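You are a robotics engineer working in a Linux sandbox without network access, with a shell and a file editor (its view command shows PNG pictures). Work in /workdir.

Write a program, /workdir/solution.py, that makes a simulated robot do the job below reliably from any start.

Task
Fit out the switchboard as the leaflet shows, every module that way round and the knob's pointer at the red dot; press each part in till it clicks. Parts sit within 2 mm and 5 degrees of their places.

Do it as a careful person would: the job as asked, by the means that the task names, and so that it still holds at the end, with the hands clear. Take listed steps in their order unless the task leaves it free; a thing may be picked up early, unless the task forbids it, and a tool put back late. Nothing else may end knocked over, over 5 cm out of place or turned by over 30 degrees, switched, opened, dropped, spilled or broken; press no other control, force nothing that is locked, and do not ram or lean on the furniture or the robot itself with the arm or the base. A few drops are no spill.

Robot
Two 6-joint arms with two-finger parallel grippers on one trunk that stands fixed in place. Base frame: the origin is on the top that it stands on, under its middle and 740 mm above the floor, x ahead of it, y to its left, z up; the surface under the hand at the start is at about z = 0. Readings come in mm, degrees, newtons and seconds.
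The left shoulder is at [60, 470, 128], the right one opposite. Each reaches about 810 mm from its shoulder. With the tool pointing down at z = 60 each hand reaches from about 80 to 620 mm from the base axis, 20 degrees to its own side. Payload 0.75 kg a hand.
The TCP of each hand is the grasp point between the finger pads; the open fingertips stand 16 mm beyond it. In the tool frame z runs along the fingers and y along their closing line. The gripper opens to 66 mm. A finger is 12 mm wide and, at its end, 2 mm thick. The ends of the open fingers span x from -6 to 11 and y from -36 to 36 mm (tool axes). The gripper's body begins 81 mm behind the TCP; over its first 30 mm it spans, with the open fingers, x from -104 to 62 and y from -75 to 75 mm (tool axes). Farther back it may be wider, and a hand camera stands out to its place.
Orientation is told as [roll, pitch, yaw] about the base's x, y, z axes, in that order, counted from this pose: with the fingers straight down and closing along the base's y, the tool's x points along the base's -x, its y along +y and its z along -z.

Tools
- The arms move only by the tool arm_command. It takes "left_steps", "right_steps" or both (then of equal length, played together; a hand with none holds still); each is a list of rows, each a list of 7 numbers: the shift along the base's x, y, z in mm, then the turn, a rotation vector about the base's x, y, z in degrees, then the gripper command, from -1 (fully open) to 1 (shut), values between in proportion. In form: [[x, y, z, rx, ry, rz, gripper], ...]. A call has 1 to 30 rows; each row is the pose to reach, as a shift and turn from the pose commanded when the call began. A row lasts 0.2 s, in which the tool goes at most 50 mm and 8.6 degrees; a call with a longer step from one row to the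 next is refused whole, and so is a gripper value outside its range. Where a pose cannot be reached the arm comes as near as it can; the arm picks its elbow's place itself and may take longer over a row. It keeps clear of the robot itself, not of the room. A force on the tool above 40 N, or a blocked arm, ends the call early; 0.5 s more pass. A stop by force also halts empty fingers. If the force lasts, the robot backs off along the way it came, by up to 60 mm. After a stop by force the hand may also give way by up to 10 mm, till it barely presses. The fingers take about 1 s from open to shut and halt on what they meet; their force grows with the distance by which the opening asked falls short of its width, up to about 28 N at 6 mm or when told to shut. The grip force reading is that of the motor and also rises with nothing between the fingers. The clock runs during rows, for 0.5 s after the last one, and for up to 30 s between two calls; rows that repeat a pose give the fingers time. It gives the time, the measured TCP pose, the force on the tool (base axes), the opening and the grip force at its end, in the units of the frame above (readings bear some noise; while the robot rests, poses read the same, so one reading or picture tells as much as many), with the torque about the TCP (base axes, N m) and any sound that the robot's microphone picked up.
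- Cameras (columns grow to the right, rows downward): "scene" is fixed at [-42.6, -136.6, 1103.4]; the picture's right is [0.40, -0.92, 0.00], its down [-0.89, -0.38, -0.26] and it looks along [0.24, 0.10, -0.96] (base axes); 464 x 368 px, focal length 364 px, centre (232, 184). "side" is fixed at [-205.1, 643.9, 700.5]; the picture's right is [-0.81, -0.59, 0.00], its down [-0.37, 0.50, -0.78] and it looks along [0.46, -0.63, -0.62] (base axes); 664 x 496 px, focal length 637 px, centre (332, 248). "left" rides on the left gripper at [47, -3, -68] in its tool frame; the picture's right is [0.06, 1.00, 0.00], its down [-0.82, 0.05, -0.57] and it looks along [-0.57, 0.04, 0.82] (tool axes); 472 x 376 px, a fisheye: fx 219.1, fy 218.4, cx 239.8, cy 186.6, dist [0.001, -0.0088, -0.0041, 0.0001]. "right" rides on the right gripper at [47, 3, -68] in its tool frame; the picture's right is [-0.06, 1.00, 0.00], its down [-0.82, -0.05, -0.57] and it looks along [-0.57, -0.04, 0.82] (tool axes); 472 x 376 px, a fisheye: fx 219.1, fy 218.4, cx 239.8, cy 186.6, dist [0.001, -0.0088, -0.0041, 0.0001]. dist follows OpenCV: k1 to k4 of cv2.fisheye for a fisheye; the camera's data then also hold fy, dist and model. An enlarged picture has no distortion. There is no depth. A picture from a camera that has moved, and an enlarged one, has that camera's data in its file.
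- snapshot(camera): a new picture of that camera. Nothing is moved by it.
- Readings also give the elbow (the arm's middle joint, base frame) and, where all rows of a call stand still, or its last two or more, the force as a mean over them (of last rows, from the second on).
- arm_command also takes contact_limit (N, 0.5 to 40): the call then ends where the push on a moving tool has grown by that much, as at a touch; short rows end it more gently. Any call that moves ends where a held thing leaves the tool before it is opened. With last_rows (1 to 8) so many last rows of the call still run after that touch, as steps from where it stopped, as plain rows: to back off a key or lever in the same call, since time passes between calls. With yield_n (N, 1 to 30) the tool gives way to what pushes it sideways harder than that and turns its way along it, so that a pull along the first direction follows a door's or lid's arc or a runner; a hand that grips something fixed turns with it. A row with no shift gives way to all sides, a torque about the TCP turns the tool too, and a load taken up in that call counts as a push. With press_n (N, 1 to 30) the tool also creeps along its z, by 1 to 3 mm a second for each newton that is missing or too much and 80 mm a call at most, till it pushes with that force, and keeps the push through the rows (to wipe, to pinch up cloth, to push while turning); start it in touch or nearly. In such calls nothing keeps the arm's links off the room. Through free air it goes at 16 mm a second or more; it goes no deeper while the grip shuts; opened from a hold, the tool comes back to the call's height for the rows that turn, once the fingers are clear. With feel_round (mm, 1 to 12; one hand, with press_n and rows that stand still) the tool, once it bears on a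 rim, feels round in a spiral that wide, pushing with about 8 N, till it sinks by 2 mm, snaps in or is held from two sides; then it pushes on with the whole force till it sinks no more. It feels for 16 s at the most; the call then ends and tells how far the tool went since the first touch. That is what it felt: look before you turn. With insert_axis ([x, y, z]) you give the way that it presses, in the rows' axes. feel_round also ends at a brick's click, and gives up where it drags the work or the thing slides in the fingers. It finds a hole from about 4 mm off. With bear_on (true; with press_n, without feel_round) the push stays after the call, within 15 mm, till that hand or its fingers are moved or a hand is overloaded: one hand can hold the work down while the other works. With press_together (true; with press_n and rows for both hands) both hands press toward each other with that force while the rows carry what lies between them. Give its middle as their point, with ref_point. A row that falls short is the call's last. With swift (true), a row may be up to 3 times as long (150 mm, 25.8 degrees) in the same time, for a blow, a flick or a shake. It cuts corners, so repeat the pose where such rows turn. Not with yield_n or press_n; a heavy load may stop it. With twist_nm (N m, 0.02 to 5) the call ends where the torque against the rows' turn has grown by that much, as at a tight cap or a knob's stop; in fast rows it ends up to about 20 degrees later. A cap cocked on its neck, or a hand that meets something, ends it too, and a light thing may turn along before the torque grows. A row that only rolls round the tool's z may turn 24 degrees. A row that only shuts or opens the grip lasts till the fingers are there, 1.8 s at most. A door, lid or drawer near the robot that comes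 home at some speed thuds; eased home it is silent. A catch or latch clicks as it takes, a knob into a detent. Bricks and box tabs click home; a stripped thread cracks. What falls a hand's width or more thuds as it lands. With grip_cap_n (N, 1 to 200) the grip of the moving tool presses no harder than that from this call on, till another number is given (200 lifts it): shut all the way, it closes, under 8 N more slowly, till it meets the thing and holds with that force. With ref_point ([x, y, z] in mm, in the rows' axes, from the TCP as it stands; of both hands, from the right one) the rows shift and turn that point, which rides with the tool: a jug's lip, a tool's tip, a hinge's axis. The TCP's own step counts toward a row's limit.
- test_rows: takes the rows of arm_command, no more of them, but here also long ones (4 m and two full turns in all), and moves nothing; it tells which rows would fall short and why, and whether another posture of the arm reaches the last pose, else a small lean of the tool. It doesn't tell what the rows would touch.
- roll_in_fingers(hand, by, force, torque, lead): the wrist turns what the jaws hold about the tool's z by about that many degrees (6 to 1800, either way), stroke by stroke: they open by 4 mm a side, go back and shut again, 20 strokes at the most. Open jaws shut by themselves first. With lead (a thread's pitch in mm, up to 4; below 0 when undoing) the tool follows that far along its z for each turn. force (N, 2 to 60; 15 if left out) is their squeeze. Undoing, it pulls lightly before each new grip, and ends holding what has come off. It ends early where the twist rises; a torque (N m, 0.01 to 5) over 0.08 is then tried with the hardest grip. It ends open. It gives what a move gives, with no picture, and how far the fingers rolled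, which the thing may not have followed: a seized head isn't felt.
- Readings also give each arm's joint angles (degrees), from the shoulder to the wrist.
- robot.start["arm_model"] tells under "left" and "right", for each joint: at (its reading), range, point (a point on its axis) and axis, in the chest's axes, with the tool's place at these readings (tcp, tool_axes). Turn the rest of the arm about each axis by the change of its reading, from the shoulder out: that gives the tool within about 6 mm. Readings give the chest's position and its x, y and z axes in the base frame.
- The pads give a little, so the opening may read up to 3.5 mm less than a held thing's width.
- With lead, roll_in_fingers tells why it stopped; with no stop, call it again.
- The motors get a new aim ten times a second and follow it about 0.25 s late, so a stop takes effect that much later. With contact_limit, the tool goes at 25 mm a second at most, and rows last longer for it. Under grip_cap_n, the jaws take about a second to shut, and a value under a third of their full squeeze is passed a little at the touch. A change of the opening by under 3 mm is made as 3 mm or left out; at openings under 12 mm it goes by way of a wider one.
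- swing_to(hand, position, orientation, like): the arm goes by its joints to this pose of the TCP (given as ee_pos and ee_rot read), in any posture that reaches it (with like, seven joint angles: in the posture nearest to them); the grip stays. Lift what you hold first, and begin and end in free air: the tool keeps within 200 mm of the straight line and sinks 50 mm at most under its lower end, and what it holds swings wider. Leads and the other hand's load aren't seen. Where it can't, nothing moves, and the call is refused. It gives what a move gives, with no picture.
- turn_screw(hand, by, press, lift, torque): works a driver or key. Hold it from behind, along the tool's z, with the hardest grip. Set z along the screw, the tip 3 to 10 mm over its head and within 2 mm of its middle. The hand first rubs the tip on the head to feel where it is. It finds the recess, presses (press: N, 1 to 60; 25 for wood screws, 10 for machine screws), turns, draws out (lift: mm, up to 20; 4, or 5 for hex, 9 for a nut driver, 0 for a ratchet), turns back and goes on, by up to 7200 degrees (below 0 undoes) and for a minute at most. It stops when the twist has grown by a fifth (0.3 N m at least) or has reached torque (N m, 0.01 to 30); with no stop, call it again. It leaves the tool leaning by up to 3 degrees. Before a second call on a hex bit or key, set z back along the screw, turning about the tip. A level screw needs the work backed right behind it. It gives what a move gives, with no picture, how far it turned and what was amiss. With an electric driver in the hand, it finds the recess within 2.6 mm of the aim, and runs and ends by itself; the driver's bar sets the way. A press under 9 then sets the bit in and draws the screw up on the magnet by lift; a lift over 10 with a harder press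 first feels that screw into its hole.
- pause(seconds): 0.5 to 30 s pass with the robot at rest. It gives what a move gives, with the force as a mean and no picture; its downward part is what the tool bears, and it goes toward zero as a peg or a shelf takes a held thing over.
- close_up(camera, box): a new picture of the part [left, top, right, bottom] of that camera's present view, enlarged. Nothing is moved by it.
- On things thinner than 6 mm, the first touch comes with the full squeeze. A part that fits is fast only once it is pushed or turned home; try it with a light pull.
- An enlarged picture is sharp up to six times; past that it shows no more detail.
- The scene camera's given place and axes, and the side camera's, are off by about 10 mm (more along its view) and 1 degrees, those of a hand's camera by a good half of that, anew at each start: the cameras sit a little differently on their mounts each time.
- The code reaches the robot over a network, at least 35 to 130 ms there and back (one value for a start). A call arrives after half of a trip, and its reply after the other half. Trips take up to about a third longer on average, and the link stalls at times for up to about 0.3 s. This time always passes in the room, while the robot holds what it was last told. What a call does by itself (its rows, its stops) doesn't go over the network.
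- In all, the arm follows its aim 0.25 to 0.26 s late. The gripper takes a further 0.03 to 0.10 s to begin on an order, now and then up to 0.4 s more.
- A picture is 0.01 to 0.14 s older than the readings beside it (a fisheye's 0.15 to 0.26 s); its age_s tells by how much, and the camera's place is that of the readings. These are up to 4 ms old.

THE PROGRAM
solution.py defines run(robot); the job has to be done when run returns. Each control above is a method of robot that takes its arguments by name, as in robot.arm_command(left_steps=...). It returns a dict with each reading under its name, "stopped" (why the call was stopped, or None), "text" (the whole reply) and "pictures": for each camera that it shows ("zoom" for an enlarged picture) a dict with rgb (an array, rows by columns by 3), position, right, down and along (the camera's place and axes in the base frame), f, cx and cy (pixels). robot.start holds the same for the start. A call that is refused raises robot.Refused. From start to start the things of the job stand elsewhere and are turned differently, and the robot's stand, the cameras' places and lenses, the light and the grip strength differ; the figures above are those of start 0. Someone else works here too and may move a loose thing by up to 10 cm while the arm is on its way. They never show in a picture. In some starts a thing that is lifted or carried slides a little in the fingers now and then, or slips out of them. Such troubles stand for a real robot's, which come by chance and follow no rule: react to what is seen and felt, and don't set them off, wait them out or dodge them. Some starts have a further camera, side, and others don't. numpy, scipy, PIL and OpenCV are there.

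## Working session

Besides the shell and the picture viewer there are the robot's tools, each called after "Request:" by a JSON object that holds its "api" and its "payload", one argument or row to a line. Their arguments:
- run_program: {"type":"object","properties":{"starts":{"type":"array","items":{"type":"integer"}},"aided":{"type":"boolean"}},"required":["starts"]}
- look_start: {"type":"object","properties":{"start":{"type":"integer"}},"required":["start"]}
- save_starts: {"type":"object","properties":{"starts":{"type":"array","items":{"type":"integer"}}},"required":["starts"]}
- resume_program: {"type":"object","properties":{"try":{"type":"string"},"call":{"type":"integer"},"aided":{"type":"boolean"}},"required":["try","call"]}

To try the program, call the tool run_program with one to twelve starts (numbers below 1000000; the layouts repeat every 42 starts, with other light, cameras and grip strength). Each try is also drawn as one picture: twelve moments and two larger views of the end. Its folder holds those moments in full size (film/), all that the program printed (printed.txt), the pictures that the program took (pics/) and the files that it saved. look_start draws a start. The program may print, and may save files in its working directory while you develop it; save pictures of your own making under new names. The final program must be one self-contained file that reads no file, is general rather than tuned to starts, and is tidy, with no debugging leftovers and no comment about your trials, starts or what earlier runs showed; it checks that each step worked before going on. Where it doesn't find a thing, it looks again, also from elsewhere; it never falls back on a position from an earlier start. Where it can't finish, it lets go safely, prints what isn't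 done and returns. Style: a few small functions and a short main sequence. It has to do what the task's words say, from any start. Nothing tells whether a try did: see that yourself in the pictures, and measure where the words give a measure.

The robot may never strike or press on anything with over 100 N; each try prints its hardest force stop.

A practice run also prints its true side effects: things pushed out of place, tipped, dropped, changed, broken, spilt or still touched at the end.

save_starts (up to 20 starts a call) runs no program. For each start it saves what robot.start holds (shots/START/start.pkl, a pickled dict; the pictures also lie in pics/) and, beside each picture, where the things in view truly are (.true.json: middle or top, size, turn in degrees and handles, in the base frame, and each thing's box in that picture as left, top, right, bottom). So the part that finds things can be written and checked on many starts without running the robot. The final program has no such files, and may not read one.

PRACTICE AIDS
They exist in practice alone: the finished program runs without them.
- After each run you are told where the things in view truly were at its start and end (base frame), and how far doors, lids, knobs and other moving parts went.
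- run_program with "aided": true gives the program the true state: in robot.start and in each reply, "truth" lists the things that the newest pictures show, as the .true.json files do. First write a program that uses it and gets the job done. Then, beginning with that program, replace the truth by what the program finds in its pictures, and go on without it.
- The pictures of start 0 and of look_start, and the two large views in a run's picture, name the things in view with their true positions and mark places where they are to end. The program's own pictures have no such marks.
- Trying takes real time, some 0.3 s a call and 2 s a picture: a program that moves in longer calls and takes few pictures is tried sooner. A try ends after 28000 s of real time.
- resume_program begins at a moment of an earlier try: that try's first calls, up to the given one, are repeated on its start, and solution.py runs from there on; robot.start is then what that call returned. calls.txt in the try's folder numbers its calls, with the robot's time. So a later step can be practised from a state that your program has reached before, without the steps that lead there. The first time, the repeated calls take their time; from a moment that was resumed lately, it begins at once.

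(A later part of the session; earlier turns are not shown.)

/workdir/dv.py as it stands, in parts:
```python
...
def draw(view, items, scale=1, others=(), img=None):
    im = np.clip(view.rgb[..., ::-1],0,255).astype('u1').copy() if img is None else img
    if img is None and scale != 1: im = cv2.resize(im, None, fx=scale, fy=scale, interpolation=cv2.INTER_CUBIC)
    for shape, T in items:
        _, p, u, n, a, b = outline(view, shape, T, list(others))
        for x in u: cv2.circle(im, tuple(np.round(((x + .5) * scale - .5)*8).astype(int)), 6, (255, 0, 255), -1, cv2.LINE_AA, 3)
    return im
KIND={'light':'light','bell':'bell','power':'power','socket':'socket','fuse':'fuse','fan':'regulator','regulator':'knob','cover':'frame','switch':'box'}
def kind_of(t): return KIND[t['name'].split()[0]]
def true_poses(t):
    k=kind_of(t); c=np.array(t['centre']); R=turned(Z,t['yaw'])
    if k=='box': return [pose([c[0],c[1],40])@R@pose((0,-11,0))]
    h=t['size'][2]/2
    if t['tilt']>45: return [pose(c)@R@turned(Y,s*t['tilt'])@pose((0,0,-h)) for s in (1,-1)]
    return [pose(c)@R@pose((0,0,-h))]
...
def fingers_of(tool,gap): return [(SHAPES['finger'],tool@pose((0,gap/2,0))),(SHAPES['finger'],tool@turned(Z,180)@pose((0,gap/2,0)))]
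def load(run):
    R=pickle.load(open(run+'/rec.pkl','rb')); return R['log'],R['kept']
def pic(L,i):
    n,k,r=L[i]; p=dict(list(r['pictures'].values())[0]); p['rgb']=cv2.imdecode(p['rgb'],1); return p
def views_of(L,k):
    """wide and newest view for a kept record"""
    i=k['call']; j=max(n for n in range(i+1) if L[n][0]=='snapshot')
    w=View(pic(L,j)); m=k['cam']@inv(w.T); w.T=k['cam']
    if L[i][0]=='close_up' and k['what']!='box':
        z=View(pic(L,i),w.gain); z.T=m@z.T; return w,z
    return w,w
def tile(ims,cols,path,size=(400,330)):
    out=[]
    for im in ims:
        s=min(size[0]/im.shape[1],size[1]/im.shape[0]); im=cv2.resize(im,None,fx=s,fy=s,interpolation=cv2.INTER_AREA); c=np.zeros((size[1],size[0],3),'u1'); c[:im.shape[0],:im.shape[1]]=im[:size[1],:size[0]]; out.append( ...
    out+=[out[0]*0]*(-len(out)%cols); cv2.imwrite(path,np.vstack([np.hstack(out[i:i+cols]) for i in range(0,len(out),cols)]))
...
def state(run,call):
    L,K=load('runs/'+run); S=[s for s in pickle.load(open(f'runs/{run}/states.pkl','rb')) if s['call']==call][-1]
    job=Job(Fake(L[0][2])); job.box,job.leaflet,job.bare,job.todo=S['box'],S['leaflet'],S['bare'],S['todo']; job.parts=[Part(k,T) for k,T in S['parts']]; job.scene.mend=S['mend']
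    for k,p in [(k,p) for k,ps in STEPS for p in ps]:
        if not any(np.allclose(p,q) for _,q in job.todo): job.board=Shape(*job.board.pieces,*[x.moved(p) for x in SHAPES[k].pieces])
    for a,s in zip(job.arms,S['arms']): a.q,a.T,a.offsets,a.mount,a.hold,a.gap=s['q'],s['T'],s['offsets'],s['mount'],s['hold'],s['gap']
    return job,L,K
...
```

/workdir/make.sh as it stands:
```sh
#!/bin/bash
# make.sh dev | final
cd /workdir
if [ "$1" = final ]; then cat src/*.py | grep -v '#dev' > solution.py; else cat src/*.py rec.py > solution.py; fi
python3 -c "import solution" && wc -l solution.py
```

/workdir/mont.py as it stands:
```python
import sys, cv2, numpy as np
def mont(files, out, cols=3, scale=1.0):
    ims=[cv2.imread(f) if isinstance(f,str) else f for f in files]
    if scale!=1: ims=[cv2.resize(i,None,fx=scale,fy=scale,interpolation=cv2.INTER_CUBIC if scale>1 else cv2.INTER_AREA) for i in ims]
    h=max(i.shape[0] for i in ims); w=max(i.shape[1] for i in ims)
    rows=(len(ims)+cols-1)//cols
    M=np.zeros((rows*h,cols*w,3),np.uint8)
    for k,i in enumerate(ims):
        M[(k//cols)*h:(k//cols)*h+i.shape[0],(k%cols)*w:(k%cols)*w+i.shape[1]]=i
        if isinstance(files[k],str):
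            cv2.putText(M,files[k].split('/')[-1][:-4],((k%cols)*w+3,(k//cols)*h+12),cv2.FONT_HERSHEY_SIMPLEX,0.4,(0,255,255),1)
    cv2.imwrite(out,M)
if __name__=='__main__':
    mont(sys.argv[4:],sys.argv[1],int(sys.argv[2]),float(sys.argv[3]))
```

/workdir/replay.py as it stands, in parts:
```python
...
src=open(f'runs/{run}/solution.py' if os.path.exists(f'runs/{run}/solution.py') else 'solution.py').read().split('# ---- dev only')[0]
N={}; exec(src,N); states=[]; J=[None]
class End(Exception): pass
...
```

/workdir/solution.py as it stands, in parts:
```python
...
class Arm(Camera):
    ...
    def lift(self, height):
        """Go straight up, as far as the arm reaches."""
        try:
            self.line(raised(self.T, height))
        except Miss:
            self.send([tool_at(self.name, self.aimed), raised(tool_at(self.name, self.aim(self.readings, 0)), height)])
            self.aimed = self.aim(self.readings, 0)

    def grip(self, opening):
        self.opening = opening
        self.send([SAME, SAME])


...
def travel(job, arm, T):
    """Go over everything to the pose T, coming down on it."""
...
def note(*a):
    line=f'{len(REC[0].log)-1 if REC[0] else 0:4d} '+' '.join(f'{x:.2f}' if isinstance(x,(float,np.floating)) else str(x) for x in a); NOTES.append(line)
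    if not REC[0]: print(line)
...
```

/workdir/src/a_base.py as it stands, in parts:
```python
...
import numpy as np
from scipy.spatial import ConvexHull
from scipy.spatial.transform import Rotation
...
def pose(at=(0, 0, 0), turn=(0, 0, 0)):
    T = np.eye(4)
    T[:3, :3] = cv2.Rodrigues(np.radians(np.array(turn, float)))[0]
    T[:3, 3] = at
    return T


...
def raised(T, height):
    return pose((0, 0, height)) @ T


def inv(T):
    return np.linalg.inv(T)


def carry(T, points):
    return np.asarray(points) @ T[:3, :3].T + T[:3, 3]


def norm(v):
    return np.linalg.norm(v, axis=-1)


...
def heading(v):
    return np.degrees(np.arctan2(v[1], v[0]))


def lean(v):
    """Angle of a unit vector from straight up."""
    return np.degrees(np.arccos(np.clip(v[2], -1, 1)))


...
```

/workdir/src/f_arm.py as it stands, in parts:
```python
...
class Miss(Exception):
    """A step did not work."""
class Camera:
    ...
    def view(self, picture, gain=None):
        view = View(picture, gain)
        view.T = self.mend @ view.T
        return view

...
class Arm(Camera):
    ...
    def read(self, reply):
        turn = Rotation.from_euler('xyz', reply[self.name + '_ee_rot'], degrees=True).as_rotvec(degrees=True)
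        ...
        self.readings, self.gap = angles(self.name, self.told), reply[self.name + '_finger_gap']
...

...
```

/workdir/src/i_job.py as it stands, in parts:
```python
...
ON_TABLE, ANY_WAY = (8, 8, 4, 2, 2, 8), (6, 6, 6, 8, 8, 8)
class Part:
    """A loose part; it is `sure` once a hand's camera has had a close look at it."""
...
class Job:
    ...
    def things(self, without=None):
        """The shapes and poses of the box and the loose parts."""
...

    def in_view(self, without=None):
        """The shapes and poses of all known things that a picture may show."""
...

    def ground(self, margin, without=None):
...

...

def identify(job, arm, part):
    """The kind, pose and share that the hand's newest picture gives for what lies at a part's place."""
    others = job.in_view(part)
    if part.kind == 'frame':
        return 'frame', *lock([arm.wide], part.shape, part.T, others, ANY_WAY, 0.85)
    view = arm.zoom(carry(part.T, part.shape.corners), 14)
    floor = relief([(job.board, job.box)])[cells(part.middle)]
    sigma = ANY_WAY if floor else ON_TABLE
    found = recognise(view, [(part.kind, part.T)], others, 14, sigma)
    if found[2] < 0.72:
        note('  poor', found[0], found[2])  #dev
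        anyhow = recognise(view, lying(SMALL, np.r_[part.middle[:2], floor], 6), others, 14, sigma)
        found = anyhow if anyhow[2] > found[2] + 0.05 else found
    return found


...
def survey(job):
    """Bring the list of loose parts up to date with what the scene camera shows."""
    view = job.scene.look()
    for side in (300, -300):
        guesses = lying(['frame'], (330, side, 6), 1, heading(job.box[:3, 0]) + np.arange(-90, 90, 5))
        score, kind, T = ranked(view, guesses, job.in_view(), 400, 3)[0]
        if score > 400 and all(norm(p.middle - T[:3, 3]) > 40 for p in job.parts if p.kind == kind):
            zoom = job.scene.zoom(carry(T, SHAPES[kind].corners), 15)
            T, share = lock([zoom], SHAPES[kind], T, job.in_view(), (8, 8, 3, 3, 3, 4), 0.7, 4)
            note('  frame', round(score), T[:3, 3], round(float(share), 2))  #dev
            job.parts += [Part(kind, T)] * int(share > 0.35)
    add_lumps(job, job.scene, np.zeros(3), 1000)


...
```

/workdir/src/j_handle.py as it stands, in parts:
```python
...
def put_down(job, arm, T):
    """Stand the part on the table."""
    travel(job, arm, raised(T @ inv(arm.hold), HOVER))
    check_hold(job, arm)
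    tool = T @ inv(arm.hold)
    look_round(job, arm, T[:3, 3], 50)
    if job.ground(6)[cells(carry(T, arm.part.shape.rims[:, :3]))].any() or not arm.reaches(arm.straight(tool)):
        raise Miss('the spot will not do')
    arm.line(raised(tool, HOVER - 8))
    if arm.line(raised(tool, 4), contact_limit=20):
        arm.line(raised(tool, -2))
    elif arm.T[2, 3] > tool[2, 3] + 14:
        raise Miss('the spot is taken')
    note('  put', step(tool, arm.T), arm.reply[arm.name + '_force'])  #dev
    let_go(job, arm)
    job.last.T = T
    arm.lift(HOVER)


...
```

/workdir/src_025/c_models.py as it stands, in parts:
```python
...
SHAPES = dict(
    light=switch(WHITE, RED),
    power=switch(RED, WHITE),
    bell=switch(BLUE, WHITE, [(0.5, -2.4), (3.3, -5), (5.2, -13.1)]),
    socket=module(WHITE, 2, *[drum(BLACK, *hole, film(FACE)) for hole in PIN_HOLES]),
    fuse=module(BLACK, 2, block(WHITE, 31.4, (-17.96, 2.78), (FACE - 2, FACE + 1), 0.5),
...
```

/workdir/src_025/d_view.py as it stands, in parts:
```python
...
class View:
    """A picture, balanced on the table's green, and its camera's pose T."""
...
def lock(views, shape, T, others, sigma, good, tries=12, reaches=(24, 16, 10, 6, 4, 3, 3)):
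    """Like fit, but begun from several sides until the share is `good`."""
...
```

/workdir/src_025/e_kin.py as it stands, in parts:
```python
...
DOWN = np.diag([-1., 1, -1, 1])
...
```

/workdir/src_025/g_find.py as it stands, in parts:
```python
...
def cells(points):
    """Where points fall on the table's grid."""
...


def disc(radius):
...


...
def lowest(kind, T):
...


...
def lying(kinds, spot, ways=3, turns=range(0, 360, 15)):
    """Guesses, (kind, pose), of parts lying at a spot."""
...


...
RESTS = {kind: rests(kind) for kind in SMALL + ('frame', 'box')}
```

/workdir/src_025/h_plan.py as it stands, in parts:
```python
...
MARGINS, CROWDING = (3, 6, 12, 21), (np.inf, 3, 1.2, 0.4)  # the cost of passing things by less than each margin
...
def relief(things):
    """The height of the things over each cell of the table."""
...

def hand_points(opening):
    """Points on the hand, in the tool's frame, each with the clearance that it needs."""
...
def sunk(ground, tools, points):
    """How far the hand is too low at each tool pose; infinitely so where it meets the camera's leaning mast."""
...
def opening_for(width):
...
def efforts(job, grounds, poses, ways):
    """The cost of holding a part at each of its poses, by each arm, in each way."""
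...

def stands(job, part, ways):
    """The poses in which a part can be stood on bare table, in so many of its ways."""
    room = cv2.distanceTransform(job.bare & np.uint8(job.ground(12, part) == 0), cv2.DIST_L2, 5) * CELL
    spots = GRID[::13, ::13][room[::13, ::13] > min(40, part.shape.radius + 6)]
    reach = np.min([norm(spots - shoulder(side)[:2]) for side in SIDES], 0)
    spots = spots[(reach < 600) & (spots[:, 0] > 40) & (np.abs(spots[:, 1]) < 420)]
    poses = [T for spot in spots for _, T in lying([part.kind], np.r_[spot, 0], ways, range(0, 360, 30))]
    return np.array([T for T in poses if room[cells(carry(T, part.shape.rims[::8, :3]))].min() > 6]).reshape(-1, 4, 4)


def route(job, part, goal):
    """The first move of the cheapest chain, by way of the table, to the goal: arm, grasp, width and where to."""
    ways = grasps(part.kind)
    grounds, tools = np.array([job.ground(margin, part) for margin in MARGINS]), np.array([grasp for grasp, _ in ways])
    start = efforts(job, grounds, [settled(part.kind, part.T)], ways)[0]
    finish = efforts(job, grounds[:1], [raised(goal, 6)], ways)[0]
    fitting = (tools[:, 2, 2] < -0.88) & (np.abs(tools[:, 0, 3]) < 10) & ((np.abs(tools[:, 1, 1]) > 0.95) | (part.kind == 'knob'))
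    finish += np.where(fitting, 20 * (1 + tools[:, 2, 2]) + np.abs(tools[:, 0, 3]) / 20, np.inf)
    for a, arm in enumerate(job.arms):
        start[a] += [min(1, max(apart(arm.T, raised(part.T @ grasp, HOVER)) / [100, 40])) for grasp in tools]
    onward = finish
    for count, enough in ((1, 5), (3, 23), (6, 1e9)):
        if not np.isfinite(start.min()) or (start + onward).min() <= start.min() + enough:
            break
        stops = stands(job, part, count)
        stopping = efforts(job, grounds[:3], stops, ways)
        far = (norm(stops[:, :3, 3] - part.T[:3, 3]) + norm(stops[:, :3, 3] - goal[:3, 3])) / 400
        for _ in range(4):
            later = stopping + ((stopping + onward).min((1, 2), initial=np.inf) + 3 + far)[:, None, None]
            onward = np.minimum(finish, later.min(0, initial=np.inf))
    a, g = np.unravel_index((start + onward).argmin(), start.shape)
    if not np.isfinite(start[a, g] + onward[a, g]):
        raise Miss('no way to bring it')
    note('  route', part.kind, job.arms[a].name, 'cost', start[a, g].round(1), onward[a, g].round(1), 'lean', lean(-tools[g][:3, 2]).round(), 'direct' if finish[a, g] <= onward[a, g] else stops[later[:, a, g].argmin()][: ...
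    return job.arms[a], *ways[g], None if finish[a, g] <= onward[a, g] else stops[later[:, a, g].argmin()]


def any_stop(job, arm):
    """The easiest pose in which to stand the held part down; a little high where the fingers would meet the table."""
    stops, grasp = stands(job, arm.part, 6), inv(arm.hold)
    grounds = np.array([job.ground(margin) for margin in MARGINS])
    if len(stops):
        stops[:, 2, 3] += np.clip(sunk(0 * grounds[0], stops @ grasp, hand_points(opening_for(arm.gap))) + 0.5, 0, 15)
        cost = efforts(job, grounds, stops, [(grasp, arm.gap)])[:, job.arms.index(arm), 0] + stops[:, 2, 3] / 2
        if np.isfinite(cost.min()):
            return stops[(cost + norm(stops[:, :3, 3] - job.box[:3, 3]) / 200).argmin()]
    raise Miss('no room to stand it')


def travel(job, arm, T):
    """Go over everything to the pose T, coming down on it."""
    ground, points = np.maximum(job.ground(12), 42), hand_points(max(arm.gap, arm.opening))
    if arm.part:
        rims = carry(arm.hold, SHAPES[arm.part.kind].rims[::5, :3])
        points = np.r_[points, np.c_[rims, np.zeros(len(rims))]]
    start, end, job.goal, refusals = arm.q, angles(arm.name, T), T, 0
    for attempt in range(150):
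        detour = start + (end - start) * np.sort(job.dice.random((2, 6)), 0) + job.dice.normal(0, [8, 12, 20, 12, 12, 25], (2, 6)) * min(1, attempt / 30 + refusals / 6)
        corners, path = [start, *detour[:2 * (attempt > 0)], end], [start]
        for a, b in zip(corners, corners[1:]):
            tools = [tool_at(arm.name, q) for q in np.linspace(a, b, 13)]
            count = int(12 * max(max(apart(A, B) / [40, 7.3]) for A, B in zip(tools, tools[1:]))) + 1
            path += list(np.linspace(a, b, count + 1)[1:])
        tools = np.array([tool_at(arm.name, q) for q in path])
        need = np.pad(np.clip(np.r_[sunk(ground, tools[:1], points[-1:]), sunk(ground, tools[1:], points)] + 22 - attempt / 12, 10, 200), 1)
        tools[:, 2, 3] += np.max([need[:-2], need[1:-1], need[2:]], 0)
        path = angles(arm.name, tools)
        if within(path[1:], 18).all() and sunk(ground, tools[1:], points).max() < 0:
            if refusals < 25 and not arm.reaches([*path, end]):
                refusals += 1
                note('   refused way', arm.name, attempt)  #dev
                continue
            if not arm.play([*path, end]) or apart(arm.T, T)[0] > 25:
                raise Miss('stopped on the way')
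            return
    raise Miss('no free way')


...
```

```bash
cd /workdir; sed -i "s/^N={}; exec(src,N)/import traceback; N=dict(sys=sys,traceback=traceback); exec(src,N)/" replay.py; (timeout 550 python3 replay.py 026_start81 945 &  timeout 550 python3 replay.py 026_start82 900 & timeout 550 python3 replay.py 026_start89 880; wait)
python3 - <<'E'
def sub(f,a,b,n=1):
    s=open('src/'+f).read(); assert s.count(a)==n,(f,a,s.count(a)); open('src/'+f,'w').write(s.replace(a,b))
sub('a_base.py','from scipy.spatial import ConvexHull','from scipy.optimize import linprog\nfrom scipy.spatial import ConvexHull')
sub('i_job.py','''def identify(job, arm, part):''','''def propped(job, T):
    """A frame's pose; where that is sunk in the board, the pose in which it leans or lies on it."""
    rims = SHAPES['frame'].rims[:, :3]
    under = cv2.erode(relief([(job.board, job.box)]), disc(3))[cells(carry(T, rims))]
    if (under - carry(T, rims)[:, 2]).max() < 12:
        return T
    height, x, y = linprog(X, -np.c_[np.ones(len(rims)), rims[:, :2]], -under, bounds=(None, None)).x
    return pose(np.r_[T[:2, 3], height], heading(T[:3, 0]) * Z) @ pose(turn=np.degrees(np.arctan([y, -x, 0])))


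def lock_frame(job, view, T, others, sigma, good):
    """Like lock, for a loose frame; where it is not as it was thought, it may lie any way."""
    found = lock([view], SHAPES['frame'], T, others, sigma, good, 6)
    if found[1] < good - 0.1 or propped(job, found[0]) is not found[0]:
        return lock([view], SHAPES['frame'], propped(job, found[0]), others, (12, 12, 12, 15, 10, 8), good, 30)
    return found


def identify(job, arm, part):''')
sub('i_job.py',"return 'frame', *lock([arm.wide], part.shape, part.T, others, ANY_WAY, 0.85)","return 'frame', *lock_frame(job, arm.wide, part.T, others, ANY_WAY, 0.85)")
sub('i_job.py',"T, share = lock([zoom], SHAPES[kind], T, job.in_view(), (8, 8, 3, 3, 3, 4), 0.7, 4)","T, share = lock_frame(job, zoom, T, job.in_view(), (8, 8, 3, 3, 3, 4), 0.7)")
sub('h_plan.py','''def stands(job, part, ways):
    """The poses in which a part can be stood on bare table, in so many of its ways."""''','''def stands(job, part, ways):
    """The poses in which a part can be stood on bare table, in the given ways."""''')
sub('h_plan.py',"poses = [T for spot in spots for _, T in lying([part.kind], np.r_[spot, 0], ways, range(0, 360, 30))]","poses = [pose(np.r_[spot, 0], a * Z) @ rest for spot in spots for rest in ways for a in range(0, 360, 30)]")
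sub('h_plan.py',"stops = stands(job, part, count)","stops = stands(job, part, RESTS[part.kind][:count])")
s=open('src/h_plan.py').read(); i=s.index('def any_stop'); j=s.index('def travel')
open('src/h_plan.py','w').write(s[:i]+'''def grounded(kind, T):
    return raised(T, -lowest(kind, T))


def any_stop(job, arm):
    """The easiest pose in which to put the held part down; a little high where the fingers would meet the table."""
    kind, grasp = arm.part.kind, inv(arm.hold)
    grounds = np.array([job.ground(margin) for margin in MARGINS])
    for ways, highest in ((RESTS[kind], 30), ([grounded(kind, DOWN @ arm.hold)], 50)):
        stops = stands(job, arm.part, ways)
        if len(stops):
            stops[:, 2, 3] += np.clip(sunk(0 * grounds[0], stops @ grasp, hand_points(opening_for(arm.gap))) + 0.5, 0, highest)
            cost = efforts(job, grounds, stops, [(grasp, arm.gap)])[:, job.arms.index(arm), 0] + stops[:, 2, 3] / 2
            if np.isfinite(cost.min()):
                return stops[(cost + norm(stops[:, :3, 3] - job.box[:3, 3]) / 200).argmin()]
    raise Miss('no room to stand it')


'''+s[j:])
sub('j_handle.py',"job.last.T = T\n","job.last.T = grounded(job.last.kind, T)\n")
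E
cat > a38.py <<'E'
from dv import *
job,L,K=state('026_start81',897)
job.parts=[p for p in job.parts if p.kind!='frame' or p.T[1,3]<0]
w=View(pic(L,892)) if L[892][0]=='snapshot' else None
z=job.scene.view(pic(L,893),w.gain)
t=time.time(); T,s=lock_frame(job,z,pose((348,111,6),-110*Z),job.things(),(8,8,3,3,3,4),0.7); print(T[:3,3],lean(T[:3,2]),s,time.time()-t)
for k in K:
    if 890<k['call']<930 and k['what']=='inspect':
        w,_=views_of(L,k)
        for T0 in (T,pose((348,111,6),-110*Z)):
            t=time.time(); T2,s=lock_frame(job,w,T0,job.things()+fingers_of(k['tool'],k['gap']),ANY_WAY,0.85); print(k['call'],T2[:3,3],lean(T2[:3,2]),s,time.time()-t)
job,L,K=state('026_start81',941); a=job.arms[0]; a.part=Part('frame',a.T@a.hold); T=any_stop(job,a); print(T[:3,3],lean(T[:3,2]))
a.hold=pose(turn=80*Y)@a.hold; T=any_stop(job,a); print(T[:3,3],lean(T[:3,2]))
E
python3 a38.py
```

```text
026_start89 [(71, 'MISS it is not')]
026_start82 [(72, 'MISS it is not')]
026_start81 [(744, 'MISS it is ano'), (766, 'MISS it is ano'), (863, 'MISS it has sl'), (884, 'MISS stopped o'), (897, 'MISS it is not'), (914, 'MISS it is not'), (933, 'MISS it has sl'), (941, 'MISS no room t')]
[345.19 115.26  28.42] 15.666451949296343 0.99695975 0.06384420394897461
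897 [345.88 114.75  29.2 ] 16.137812761845467 0.9017678 0.03237199783325195
897 [345.87 114.71  29.21] 16.109521342743793 0.9019076 0.19553017616271973
908 [345.53 114.91  28.75] 16.01915258635661 0.99174213 0.023928165435791016
908 [345.51 114.83  28.79] 16.01761819368879 0.9917982 0.1779172420501709
924 [346.47 114.72  29.35] 16.05428782805952 0.9283565 0.03690838813781738
924 [346.47 114.71  29.35] 16.046325161398286 0.92835695 0.2239091396331787
[150.   -18.    16.31] 0.0
[158.98  22.19  95.82] 66.95972474468711
```

```bash
cd /workdir; cat > exp10.py <<'E'

# ---- dev only: practise the recovery by letting parts fall over the box
_mount=mount; DROPPED=set()
def mount(job, arm, place):
    n=15-len(job.todo); seed=int(abs(job.robot.start['left_ee_pos'][0])*10)
    if n not in DROPPED and ((n+seed)%3==0 or n==13):
        DROPPED.add(n); d=np.random.default_rng(seed*100+n)
        spot=job.box@pose((d.uniform(-125,125),d.uniform(-95,95),32),d.uniform(-25,25)*Z)
        try: travel(job,arm,spot@inv(arm.hold))
        except Miss: return _mount(job,arm,place)
        arm.grip(66); arm.lift(30); arm.grip(0); note('DROP',n,arm.part.kind)
        raise Miss('dropped')
    return _mount(job,arm,place)
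E
./make.sh dev; cat exp10.py >> solution.py; python3 -c "import solution"
```

```text
1594 solution.py
```

Request:
{"api": "run_program", "payload": {
  "starts": [81,87,88,90,91,92,93,94],
  "aided": true
}}

```text
start 81: the program ran to its end; ended at 1793 s after 1244 calls; force stops 0; side effects: none; picture: runs/027_start81/film.png
truly, at the start (base frame, mm): switch box middle [330.0, -46.0, 20.0], turned -89.0 degrees; light switch module middle [146.0, -96.0, 10.0], turned 119.0 degrees; light switch module middle [341.0, 121.0, 15.0], turned -114.0 degrees; light switch module middle [129.0, 246.0, 10.0], turned 152.0 degrees; bell push module middle [323.0, -404.0, 10.0], turned -166.0 degrees; light switch module middle [165.0, 70.0, 10.0], turned 131.0 degrees; light switch module middle [207.0, -207.0, 10.0], turned -4.0 degrees; fan regulator module middle [352.0, 198.0, 20.0], turned -83.0 degrees; fuse module middle [139.0, -258.0, 15.0], turned 3.0 degrees; power switch module middle [254.0, 275.0, 15.0], turned -84.0 degrees; socket module middle [328.0, -242.0, 15.0], turned 3.0 degrees; power switch module middle [258.0, -292.0, 10.0], turned -145.0 degrees; socket module middle [261.0, 145.0, 15.0], turned -112.0 degrees; regulator knob middle [248.0, -356.0, 9.0], turned -79.0 degrees; cover frame middle [481.0, 253.0, 8.0], turned -95.0 degrees; cover frame middle [435.0, -334.0, 12.0], turned -93.0 degrees
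truly, at the end (base frame, mm): switch box middle [331.0, -46.0, 20.0], turned -89.0 degrees; light switch module middle [363.0, -57.0, 35.0], turned -89.0 degrees; light switch module middle [362.0, 10.0, 35.0], turned -89.0 degrees; light switch module middle [362.0, 33.0, 35.0], turned -89.0 degrees; bell push module middle [363.0, -35.0, 35.0], turned -89.0 degrees; light switch module middle [362.0, -12.0, 35.0], turned -89.0 degrees; light switch module middle [363.0, -80.0, 35.0], turned -89.0 degrees; fan regulator module middle [364.0, -113.0, 40.0], turned -89.0 degrees; fuse module middle [276.0, 20.0, 35.0], turned -89.0 degrees; power switch module middle [276.0, -13.0, 35.0], turned -89.0 degrees; socket module middle [278.0, -115.0, 35.0], turned -89.0 degrees; power switch module middle [277.0, -81.0, 35.0], turned -89.0 degrees; socket module middle [277.0, -47.0, 35.0], turned -89.0 degrees; regulator knob middle [364.0, -113.0, 58.0], turned -91.0 degrees; cover frame middle [363.0, -46.0, 44.0], turned -89.0 degrees; cover frame middle [277.0, -47.0, 44.0], turned -89.0 degrees
real 2574 cpu 340 fitted 15 misses 9

start 87: the program ran to its end; ended at 1981 s after 1389 calls; force stops 0; side effects: none; picture: runs/027_start87/film.png
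truly, at the start (base frame, mm): switch box middle [374.0, -63.0, 20.0], turned -4.0 degrees; light switch module middle [122.0, -161.0, 10.0], turned 85.0 degrees; light switch module middle [375.0, 95.0, 10.0], turned 64.0 degrees; light switch module middle [74.0, 234.0, 10.0], turned -122.0 degrees; bell push module middle [343.0, -331.0, 15.0], turned -91.0 degrees; light switch module middle [90.0, 13.0, 10.0], turned -72.0 degrees; light switch module middle [159.0, -227.0, 10.0], turned -119.0 degrees; fan regulator module middle [344.0, 197.0, 20.0], turned 32.0 degrees; fuse module middle [72.0, -272.0, 15.0], turned -10.0 degrees; power switch module middle [190.0, 213.0, 10.0], turned 160.0 degrees; socket module middle [305.0, -227.0, 15.0], turned -90.0 degrees; power switch module middle [191.0, -381.0, 10.0], turned -159.0 degrees; socket module middle [210.0, 125.0, 15.0], turned 107.0 degrees; regulator knob middle [321.0, -420.0, 9.0], turned 79.0 degrees; cover frame middle [492.0, 265.0, 9.0], turned -87.0 degrees; cover frame middle [440.0, -324.0, 12.0], turned -103.0 degrees
truly, at the end (base frame, mm): switch box middle [374.0, -62.0, 20.0], turned -5.0 degrees; light switch module middle [343.0, -28.0, 35.0], turned -5.0 degrees; light switch module middle [321.0, -25.0, 35.0], turned -5.0 degrees; light switch module middle [298.0, -24.0, 35.0], turned -5.0 degrees; bell push module middle [366.0, -30.0, 35.0], turned -5.0 degrees; light switch module middle [410.0, -33.0, 35.0], turned -5.0 degrees; light switch module middle [388.0, -31.0, 35.0], turned -5.0 degrees; fan regulator module middle [444.0, -36.0, 40.0], turned -5.0 degrees; fuse module middle [303.0, -110.0, 35.0], turned -5.0 degrees; power switch module middle [336.0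, -113.0, 35.0], turned -5.0 degrees; socket module middle [437.0, -121.0, 35.0], turned -5.0 degrees; power switch module middle [404.0, -118.0, 35.0], turned -4.0 degrees; socket module middle [370.0, -116.0, 35.0], turned -5.0 degrees; regulator knob middle [444.0, -36.0, 58.0], turned -3.0 degrees; cover frame middle [328.0, -165.0, 25.0], turned -13.0 degrees; cover frame middle [377.0, -30.0, 44.0], turned 175.0 degrees
Not done: frame
real 2768 cpu 369 fitted 14 misses 32

start 88: the program ran to its end; ended at 4224 s after 3320 calls; force stops 0; side effects: none; picture: runs/027_start88/film.png
truly, at the start (base frame, mm): switch box middle [352.0, -57.0, 20.0], turned 26.0 degrees; light switch module middle [233.0, -249.0, 10.0], turned 4.0 degrees; light switch module middle [294.0, 140.0, 10.0], turned 65.0 degrees; light switch module middle [101.0, 267.0, 10.0], turned -63.0 degrees; bell push module middle [322.0, -320.0, 10.0], turned 95.0 degrees; light switch module middle [83.0, 97.0, 10.0], turned -108.0 degrees; light switch module middle [290.0, -418.0, 10.0], turned -143.0 degrees; fan regulator module middle [349.0, 268.0, 20.0], turned -101.0 degrees; fuse module middle [43.0, -110.0, 15.0], turned -7.0 degrees; power switch module middle [369.0, 188.0, 10.0], turned 120.0 degrees; socket module middle [356.0, -259.0, 15.0], turned -96.0 degrees; power switch module middle [75.0, -268.0, 10.0], turned -27.0 degrees; socket module middle [161.0, 138.0, 15.0], turned 180.0 degrees; regulator knob middle [245.0, -310.0, 9.0], turned -28.0 degrees; cover frame middle [443.0, 255.0, 12.0], turned -91.0 degrees; cover frame middle [442.0, -325.0, 12.0], turned -98.0 degrees
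truly, at the end (base frame, mm): switch box middle [352.0, -57.0, 20.0], turned 26.0 degrees; light switch module middle [288.0, -54.0, 35.0], turned 26.0 degrees; light switch module middle [308.0, -44.0, 35.0], turned 26.0 degrees; light switch module middle [348.0, -24.0, 36.0], turned 27.0 degrees; bell push module middle [322.0, -320.0, 10.0], turned 95.0 degrees; light switch module middle [378.0, -107.0, 37.0], turned -53.0 degrees; light switch module middle [267.0, -64.0, 35.0], turned 26.0 degrees; fan regulator module middle [349.0, 268.0, 20.0], turned -101.0 degrees; fuse module middle [43.0, -110.0, 15.0], turned -7.0 degrees; power switch module middle [369.0, 188.0, 10.0], turned 120.0 degrees; socket module middle [356.0, -259.0, 15.0], turned -96.0 degrees; power switch module middle [75.0, -268.0, 10.0], turned -27.0 degrees; socket module middle [161.0, 138.0, 15.0], turned 180.0 degrees; regulator knob middle [245.0, -310.0, 9.0], turned -28.0 degrees; cover frame middle [443.0, 255.0, 12.0], turned -91.0 degrees; cover frame middle [442.0, -325.0, 12.0], turned -98.0 degrees
Not done: light, regulator, bell, socket, socket, power, power, fuse, knob, frame, frame
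real 5379 cpu 1006 fitted 4 misses 52

start 90: the program ran to its end; ended at 1283 s after 1001 calls; force stops 0; side effects: none; picture: runs/027_start90/film.png
truly, at the start (base frame, mm): switch box middle [367.0, -9.0, 20.0], turned 86.0 degrees; light switch module middle [220.0, -127.0, 15.0], turned -120.0 degrees; light switch module middle [330.0, 179.0, 10.0], turned 9.0 degrees; light switch module middle [49.0, 227.0, 10.0], turned 89.0 degrees; bell push module middle [348.0, -351.0, 10.0], turned -42.0 degrees; light switch module middle [168.0, 207.0, 10.0], turned -119.0 degrees; light switch module middle [180.0, -216.0, 10.0], turned 33.0 degrees; fan regulator module middle [217.0, 100.0, 20.0], turned -105.0 degrees; fuse module middle [26.0, -156.0, 15.0], turned 39.0 degrees; power switch module middle [284.0, 306.0, 10.0], turned -75.0 degrees; socket module middle [365.0, -278.0, 15.0], turned -112.0 degrees; power switch module middle [19.0, -299.0, 10.0], turned -152.0 degrees; socket module middle [257.0, 181.0, 15.0], turned 36.0 degrees; regulator knob middle [287.0, -414.0, 9.0], turned 54.0 degrees; cover frame middle [455.0, 257.0, 11.0], turned -88.0 degrees; cover frame middle [444.0, -348.0, 12.0], turned -89.0 degrees
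truly, at the end (base frame, mm): switch box middle [368.0, -9.0, 20.0], turned 86.0 degrees; light switch module middle [331.0, -62.0, 35.0], turned 86.0 degrees; light switch module middle [333.0, -40.0, 35.0], turned 86.0 degrees; light switch module middle [338.0, 27.0, 35.0], turned 86.0 degrees; bell push module middle [335.0, -17.0, 35.0], turned 86.0 degrees; light switch module middle [337.0, 5.0, 35.0], turned 86.0 degrees; light switch module middle [330.0, -85.0, 35.0], turned 86.0 degrees; fan regulator module middle [341.0, 61.0, 40.0], turned 86.0 degrees; fuse module middle [416.0, -80.0, 35.0], turned 86.0 degrees; power switch module middle [424.0, 21.0, 35.0], turned 86.0 degrees; socket module middle [421.0, -13.0, 35.0], turned 86.0 degrees; power switch module middle [419.0, -46.0, 35.0], turned 86.0 degrees; socket module middle [427.0, 55.0, 35.0], turned 86.0 degrees; regulator knob middle [341.0, 61.0, 58.0], turned 86.0 degrees; cover frame middle [336.0, -6.0, 44.0], turned -94.0 degrees; cover frame middle [421.0, -13.0, 44.0], turned -94.0 degrees
real 1922 cpu 186 fitted 15 misses 4

start 91: the program ran to its end; ended at 3497 s after 2054 calls; force stops 0; side effects: none; picture: runs/027_start91/film.png
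truly, at the start (base frame, mm): switch box middle [331.0, 50.0, 20.0], turned -90.0 degrees; light switch module middle [170.0, -73.0, 10.0], turned -41.0 degrees; light switch module middle [350.0, 254.0, 15.0], turned -61.0 degrees; light switch module middle [29.0, 206.0, 10.0], turned 24.0 degrees; bell push module middle [277.0, -202.0, 10.0], turned 12.0 degrees; light switch module middle [139.0, 98.0, 10.0], turned 14.0 degrees; light switch module middle [244.0, -268.0, 10.0], turned 94.0 degrees; fan regulator module middle [266.0, 316.0, 20.0], turned 176.0 degrees; fuse module middle [89.0, -90.0, 15.0], turned 47.0 degrees; power switch module middle [291.0, 372.0, 10.0], turned -88.0 degrees; socket module middle [339.0, -128.0, 15.0], turned 71.0 degrees; power switch module middle [169.0, -302.0, 10.0], turned -65.0 degrees; socket module middle [228.0, 231.0, 15.0], turned -73.0 degrees; regulator knob middle [346.0, -375.0, 9.0], turned 84.0 degrees; cover frame middle [446.0, 331.0, 12.0], turned -92.0 degrees; cover frame middle [445.0, -230.0, 12.0], turned -97.0 degrees
truly, at the end (base frame, mm): switch box middle [331.0, 50.0, 20.0], turned -90.0 degrees; light switch module middle [363.0, 38.0, 35.0], turned -90.0 degrees; light switch module middle [363.0, 83.0, 35.0], turned -89.0 degrees; light switch module middle [363.0, 128.0, 35.0], turned -90.0 degrees; bell push module middle [273.0, 112.0, 39.0], turned 173.0 degrees; light switch module middle [363.0, 106.0, 35.0], turned -90.0 degrees; light switch module middle [363.0, 16.0, 35.0], turned -90.0 degrees; fan regulator module middle [363.0, -18.0, 40.0], turned -90.0 degrees; fuse module middle [89.0, -90.0, 15.0], turned 47.0 degrees; power switch module middle [291.0, 372.0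, 10.0], turned -88.0 degrees; socket module middle [339.0, -128.0, 15.0], turned 71.0 degrees; power switch module middle [169.0, -302.0, 10.0], turned -65.0 degrees; socket module middle [228.0, 231.0, 15.0], turned -73.0 degrees; regulator knob middle [346.0, -375.0, 9.0], turned 84.0 degrees; cover frame middle [446.0, 331.0, 12.0], turned -92.0 degrees; cover frame middle [445.0, -230.0, 12.0], turned -97.0 degrees
Not done: bell, socket, socket, power, power, fuse, knob, frame, frame
real 4350 cpu 728 fitted 6 misses 28

start 92: the program ran to its end; ended at 2280 s after 1613 calls; force stops 0; side effects: none; picture: runs/027_start92/film.png
truly, at the start (base frame, mm): switch box middle [231.0, 0.0, 20.0], turned -90.0 degrees; light switch module middle [156.0, -164.0, 10.0], turned -176.0 degrees; light switch module middle [230.0, 170.0, 10.0], turned -119.0 degrees; light switch module middle [92.0, 242.0, 10.0], turned -133.0 degrees; bell push module middle [237.0, -297.0, 15.0], turned -87.0 degrees; light switch module middle [82.0, 162.0, 10.0], turned 174.0 degrees; light switch module middle [140.0, -259.0, 10.0], turned 160.0 degrees; fan regulator module middle [261.0, 323.0, 20.0], turned 177.0 degrees; fuse module middle [70.0, -126.0, 15.0], turned -5.0 degrees; power switch module middle [153.0, 317.0, 10.0], turned 140.0 degrees; socket module middle [262.0, -228.0, 15.0], turned 103.0 degrees; power switch module middle [-54.0, -207.0, 10.0], turned 45.0 degrees; socket module middle [88.0, 51.0, 15.0], turned -162.0 degrees; regulator knob middle [159.0, -348.0, 9.0], turned -135.0 degrees; cover frame middle [387.0, 259.0, 8.0], turned -101.0 degrees; cover frame middle [352.0, -298.0, 12.0], turned -88.0 degrees
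truly, at the end (base frame, mm): switch box middle [231.0, 0.0, 20.0], turned -90.0 degrees; light switch module middle [263.0, 34.0, 35.0], turned -90.0 degrees; light switch module middle [263.0, 79.0, 35.0], turned -89.0 degrees; light switch module middle [263.0, -34.0, 35.0], turned -90.0 degrees; bell push module middle [263.0, 11.0, 35.0], turned -90.0 degrees; light switch module middle [263.0, 56.0, 35.0], turned -90.0 degrees; light switch module middle [263.0, -11.0, 35.0], turned -90.0 degrees; fan regulator module middle [263.0, -68.0, 40.0], turned -90.0 degrees; fuse module middle [177.0, 68.0, 35.0], turned -90.0 degrees; power switch module middle [177.0, 34.0, 35.0], turned -90.0 degrees; socket module middle [177.0, -67.0, 35.0], turned -90.0 degrees; power switch module middle [177.0, -34.0, 35.0], turned -90.0 degrees; socket module middle [177.0, 0.0, 35.0], turned -90.0 degrees; regulator knob middle [263.0, -68.0, 58.0], turned -91.0 degrees; cover frame middle [177.0, 0.0, 44.0], turned -90.0 degrees; cover frame middle [263.0, 0.0, 44.0], turned -90.0 degrees
real 3387 cpu 547 fitted 15 misses 24

start 93: the program ran to its end; ended at 1675 s after 1176 calls; force stops 0; side effects: none; picture: runs/027_start93/film.png
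truly, at the start (base frame, mm): switch box middle [329.0, -12.0, 20.0], turned -101.0 degrees; light switch module middle [110.0, -140.0, 15.0], turned -76.0 degrees; light switch module middle [299.0, 167.0, 15.0], turned -86.0 degrees; light switch module middle [118.0, 150.0, 10.0], turned 54.0 degrees; bell push module middle [243.0, -327.0, 15.0], turned -81.0 degrees; light switch module middle [1.0, 129.0, 10.0], turned -4.0 degrees; light switch module middle [244.0, -228.0, 15.0], turned -118.0 degrees; fan regulator module middle [233.0, 305.0, 20.0], turned -64.0 degrees; fuse module middle [-22.0, -122.0, 15.0], turned 2.0 degrees; power switch module middle [93.0, 331.0, 10.0], turned 30.0 degrees; socket module middle [313.0, -207.0, 15.0], turned -71.0 degrees; power switch module middle [153.0, -337.0, 10.0], turned -36.0 degrees; socket module middle [220.0, 182.0, 15.0], turned 4.0 degrees; regulator knob middle [250.0, -379.0, 9.0], turned -96.0 degrees; cover frame middle [391.0, 294.0, 12.0], turned -86.0 degrees; cover frame middle [417.0, -290.0, 8.0], turned -102.0 degrees
truly, at the end (base frame, mm): switch box middle [329.0, -12.0, 20.0], turned -101.0 degrees; light switch module middle [358.0, -29.0, 35.0], turned -101.0 degrees; light switch module middle [376.0, 59.0, 35.0], turned -101.0 degrees; light switch module middle [371.0, 37.0, 35.0], turned -101.0 degrees; bell push module middle [363.0, -7.0, 35.0], turned -101.0 degrees; light switch module middle [367.0, 15.0, 35.0], turned -101.0 degrees; light switch module middle [354.0, -51.0, 35.0], turned -101.0 degrees; fan regulator module middle [348.0, -85.0, 40.0], turned -101.0 degrees; fuse module middle [289.0, 64.0, 35.0], turned -101.0 degrees; power switch module middle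 [282.0, 31.0, 35.0], turned -101.0 degrees; socket module middle [263.0, -68.0, 35.0], turned -101.0 degrees; power switch module middle [270.0, -35.0, 35.0], turned -101.0 degrees; socket module middle [276.0, -2.0, 35.0], turned -101.0 degrees; regulator knob middle [348.0, -85.0, 58.0], turned -101.0 degrees; cover frame middle [360.0, -18.0, 44.0], turned -101.0 degrees; cover frame middle [205.0, 48.0, 4.0], turned -100.0 degrees
Not done: frame
real 2407 cpu 303 fitted 14 misses 31

start 94: the program ran to its end; ended at 1430 s after 1102 calls; force stops 0; side effects: none; picture: runs/027_start94/film.png
truly, at the start (base frame, mm): switch box middle [293.0, -14.0, 20.0], turned 86.0 degrees; light switch module middle [142.0, -160.0, 10.0], turned 124.0 degrees; light switch module middle [140.0, 45.0, 10.0], turned -81.0 degrees; light switch module middle [31.0, 312.0, 10.0], turned -127.0 degrees; bell push module middle [212.0, -316.0, 10.0], turned 81.0 degrees; light switch module middle [10.0, 100.0, 10.0], turned -126.0 degrees; light switch module middle [278.0, -285.0, 10.0], turned -166.0 degrees; fan regulator module middle [229.0, 255.0, 20.0], turned -99.0 degrees; fuse module middle [9.0, -240.0, 15.0], turned 43.0 degrees; power switch module middle [157.0, 329.0, 15.0], turned -130.0 degrees; socket module middle [260.0, -199.0, 15.0], turned -76.0 degrees; power switch module middle [156.0, -238.0, 10.0], turned -139.0 degrees; socket module middle [111.0, 163.0, 15.0], turned 62.0 degrees; regulator knob middle [164.0, -364.0, 9.0], turned -3.0 degrees; cover frame middle [360.0, 313.0, 11.0], turned -95.0 degrees; cover frame middle [356.0, -303.0, 8.0], turned -92.0 degrees
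truly, at the end (base frame, mm): switch box middle [293.0, -15.0, 20.0], turned 86.0 degrees; light switch module middle [263.0, 21.0, 35.0], turned 86.0 degrees; light switch module middle [258.0, -69.0, 35.0], turned 86.0 degrees; light switch module middle [262.0, -2.0, 35.0], turned 87.0 degrees; bell push module middle [261.0, -24.0, 35.0], turned 87.0 degrees; light switch module middle [260.0, -47.0, 35.0], turned 87.0 degrees; light switch module middle [257.0, -91.0, 35.0], turned 86.0 degrees; fan regulator module middle [266.0, 55.0, 40.0], turned 86.0 degrees; fuse module middle [343.0, -86.0, 35.0], turned 87.0 degrees; power switch module middle [349.0, 16.0, 35.0], turned 86.0 degrees; socket module middle [347.0, -18.0, 35.0], turned 86.0 degrees; power switch module middle [345.0, -52.0, 35.0], turned 87.0 degrees; socket module middle [351.0, 49.0, 35.0], turned 86.0 degrees; regulator knob middle [266.0, 55.0, 58.0], turned 87.0 degrees; cover frame middle [261.0, -13.0, 44.0], turned -94.0 degrees; cover frame middle [347.0, -18.0, 44.0], turned -94.0 degrees
real 2038 cpu 144 fitted 15 misses 5
```

```bash
cd /workdir; for d in runs/027_*; do cp solution.py $d/; done; cp -r src src_027
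cat > drops.py <<'E'
from dv import *
import re, collections
for d in sorted(glob.glob(f'runs/{sys.argv[1]}_*')):
    L,K=load(d); lines=open(d+'/notes.txt').read().split('\n'); cur=None
    for l in lines+['9999 FITTED never']:
        if 'DROP' in l:
            c=int(l.split()[0]); kind=l.split()[-1]; cur=(c,kind,collections.Counter())
        elif cur and 'MISS' in l and 'dropped' not in l: cur[2][l[10:].strip()[:16]]+=1
        elif cur and 'FITTED' in l:
            c,kind,m=cur; cur=None
            j=next(n for n in range(c,len(L)) if L[n][0]=='snapshot' and L[n][1]['camera']=='scene'); tr=L[j][2]['truth']
            B=true_poses([t for t in tr if t['name'].startswith('switch box')][0])[0]
            cand=[(carry(inv(B),t['centre']),(t['yaw']-heading(B[:3,0])+180)%360-180,t['tilt']) for t in tr if t['name'].split()[0] in KIND and kind_of(t)==kind]
            cand=[x for x in cand if not (abs(x[1])%180<2 and x[2]<2 and x[0][2]>-7 and abs(abs(x[0][1])-43)<2)]
            p,y,t=min(cand,key=lambda x:norm(x[0][:2]/[120,88])) if cand else (np.zeros(3),0,0)
            print(d[-2:],c,kind,p.round().astype(int),round(y),t,'calls',int(l.split()[0])-c if 'never' not in l else 'FAIL',dict(m) or '')
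E
python3 drops.py 027
```

```text
81 311 light [ 1 38 10] -8 84 calls 66 
81 562 bell [-63 -63  15] -5 0 calls 56 
81 716 power [-152   36  -30] -60 84 calls 79 
81 913 knob [-58   1  13] -5 90 calls 216 {'it is not where ': 1, 'not found': 1, 'no way to bring ': 1}
81 1165 frame [-51 -39  13] 19 0 calls 42 
87 191 light [-102  -81   15] 30 0 calls 49 
87 466 light [11 43 -5] 0 2 calls 93 
87 690 socket [ 46 -12  15] 8 0 calls 61 
87 899 power [-67 177 -30] 19 84 calls 73 
87 1093 frame [-37 -96 -15] -8 49 calls 58 {'no way to bring ': 2}
88 252 light [  1 -45  -3] -79 78 calls 84 {'it is not where ': 1}
90 585 socket [-70 -61  15] -52 0 calls 45 
90 775 power [114 -19  15] 35 0 calls 53 
90 920 frame [ 47 -32  10] 166 9 calls 44 
91 81 light [-19 157 -30] 141 84 calls 77 
91 399 light [  -2 -184  -30] 19 84 calls 92 
91 641 bell [-62 -47  -1] -97 77 calls FAIL {'it is not where ': 11, 'not found': 11, 'no free way': 1}
92 105 light [-170   10  -30] -29 84 calls 80 {'it is another pa': 1}
92 390 light [-33  43  -5] 0 2 calls 92 
92 697 bell [112  15  15] -7 0 calls 52 
92 872 power [-100  -55   15] -7 0 calls 54 
92 1041 knob [-70   3   9] 91 180 calls 416 {'no free way': 3, 'stopped on the w': 6, 'it is not where ': 1, 'not found': 1, 'no way to bring ': 1, 'the hand met som': 1}
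92 1472 frame [26 -3 13] -5 0 calls 103 {'no way to bring ': 3}
93 263 light [-49 -20  15] 13 0 calls 48 
93 597 power [ -47 -200  -30] 146 84 calls 70 
93 800 knob [119 -51   9] -13 0 calls 59 
93 873 frame [ -35 -122  -36] 1 0 calls 69 {'no way to bring ': 2}
94 201 light [-152  -57  -30] 47 84 calls 91 
94 484 light [-112   63   15] 21 0 calls 52 
94 654 socket [63 -4 15] 8 0 calls 51 
94 847 power [-61 111 -19] 13 78 calls 69 
```

```bash
cd /workdir; f(){ awk -v a=$2 -v b=$3 '$1>=a && $1<=b' runs/027_start$1/notes.txt | grep -v "^ *[0-9]* box \|   frame " | cut -c1-135 | head -$4; }; f 91 641 700 14; echo; f 88 252 400 24; echo; f 92 1041 1460 400 | grep -v "lump\|beside\|refused\|route\|  box\|hold\| off" | head -44
```

```text
 641 DROP 6 bell
 641 MISS dropped 
 649   on box bell [263. 105.  66.] 82 0.44
 649   route bell left cost 2.70 6.60 lean 49.00 [345. 216.   0.]
 653   poor bell 0.00
 653   inspect bell 0.10 [ -1.02  16.53 -10.86  -0.77  -3.55  -5.24]
 653 MISS it is not where it was 
 659   on box bell [263. 105.  66.] 82 0.44
 660   search bell [-81  15   0]
 665   lump left [-45 -42] regulator [-30. -22.  23.] 84 -41 0.43
 665   search bell [-84 297   0]
 668   search bell [ -84 -165    0]
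 675   search bell [-84 156   0]
 682   search bell [ -87 -336    0]

 252 DROP 2 light
 252 MISS dropped 
 260   on box light [ 368. -106.   64.] 79 0.31
 260   route light left cost 3.50 6.00 lean 42.00 [189.  21.   0.]
 264   poor bell 0.00
 264   inspect bell 0.00 [25.14 16.39  0.06 -0.11 -0.12  1.58]
 264 MISS it is not where it was 
 271   lump scene [243 213] light [244. 221.  11.] 85 172 0.93
 272   on box light [ 368. -106.   64.] 79 0.32
 272   route light left cost 2.90 7.00 lean 49.00 [189.  21.   0.]
 276   inspect light 0.93 [ 1.07  1.43 -1.29 -0.35  0.28 -0.24]
 276   route light left cost 1.90 7.00 lean 49.00 [189.  21.   0.]
 280   down [-0.04  0.47 -0.51  0.11  0.17 -0.09]
 281   gap 44.00 45.14
 286   hold 0.88 [ 0.47 -0.01  0.01  0.06 -0.57  0.09]
 290   put [-0.84 -0.52  0.27  0.03  0.27  0.23] [-0.4, 0.3, 6.2]
 292   route light right cost 1.00 0.00 lean 0.00 direct
 299   inspect light 0.98 [-1.84 -2.05 -0.36 -0.31  0.52  0.48]
 299   route light right cost 0.00 0.00 lean 0.00 direct
 303   down [-0.16  0.6   0.71 -0.03  0.39  0.14]
 304   gap 43.80 45.14
 309   hold 0.98 [-0.17  1.09 -0.24  0.18  0.1  -0.04]
 309   box 0.99 [ 0.15 -0.08 -0.1   0.21  0.22  0.03]
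 309   off [ 0.37  0.51 44.43 -0.49  0.05 -0.03] 0.64

1041 DROP 12 knob
1041 MISS dropped 
1043 MISS no free way 
1045    STOP right [ 532.83 -624.79  274.16] stopped in row 30 (right hand): the arm was blocked; the commanded pose is now the measure
1045 MISS stopped on the way 
1051    STOP right [ 524.98 -623.91  307.47] None 65.90
1051 MISS stopped on the way 
1077    STOP right [ 514.79 -618.93  335.15] None 65.90
1077 MISS stopped on the way 
1096 MISS no free way 
1113 MISS no free way 
1126    STOP right [ 509.03 -614.3   352.17] None 65.90
1126 MISS stopped on the way 
1128    STOP right [ 500.06 -609.55  370.56] None 65.90
1128 MISS stopped on the way 
1130    STOP right [ 522.7  -630.7   299.81] stopped in row 16 (right hand): the arm was blocked; the commanded pose is now the measure
1130 MISS stopped on the way 
1146   on box knob [226.  67.  50.] 177 1.00
1151   poor knob 0.25
1151   inspect knob 0.25 [  2.17   1.31  -1.93  -3.18   6.68 -32.71]
1151 MISS it is not where it was 
1160   on box knob [226.  67.  50.] 177 1.00
1162   search knob [-36 234   0]
1165   search knob [ 495 -522    0]
1170   search knob [-48  96   0]
1176   search knob [540 522   0]
1179   search knob [ 348 -546    0]
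1184   search knob [-57 348   0]
1191   search knob [342 363   0]
1194   search knob [333  78   0]
1197   search knob [333 219   0]
1200   search knob [ -72 -555    0]
1205   search knob [330 -78   0]
1209   search knob [ 345 -363    0]
1212 MISS not found 
1220   on box knob [226.  67.  50.] 177 1.00
1225   inspect knob 0.91 [ 1.19  0.13 -4.11  5.67 -1.4   0.55]
1225 MISS no way to bring it 
1234   on box knob [246. -85.  57.] 90 0.02
1238   inspect knob 1.00 [ -0.2    0.18   0.65  -7.46   4.42 -31.05]
1242   inspect knob 1.00 [-0.45  1.1   0.33  1.17  0.1   0.16]
1246   down [-1.58  0.25 -0.98  0.02  0.36 -0.19]
1247   gap 25.80 26
1256   put [-0.6  -0.71 -0.33  0.02  0.05 -0.03] [0.0, -1.1, 14.2]
```

```bash
cd /workdir; cat > a39.py <<'E'
from dv import *
ims=[]
for run,c in (('91',641),('88',252)):
    L,K=load('runs/027_start'+run)
    j=next(n for n in range(c,len(L)) if L[n][0]=='close_up'); ims.append(pic(L,j)['rgb'][...,::-1])
    k=next(k for k in K if k['call']>c and k['what']=='inspect'); w,z=views_of(L,k)
    ims+= [draw(w,[(SHAPES[k['kind']],k['T'])]),draw(z,[(SHAPES[k['kind']],k['T'])])]
tile(ims,3,'v/a.png',(420,330))
E
python3 a39.py
```

```text
(no output)
```

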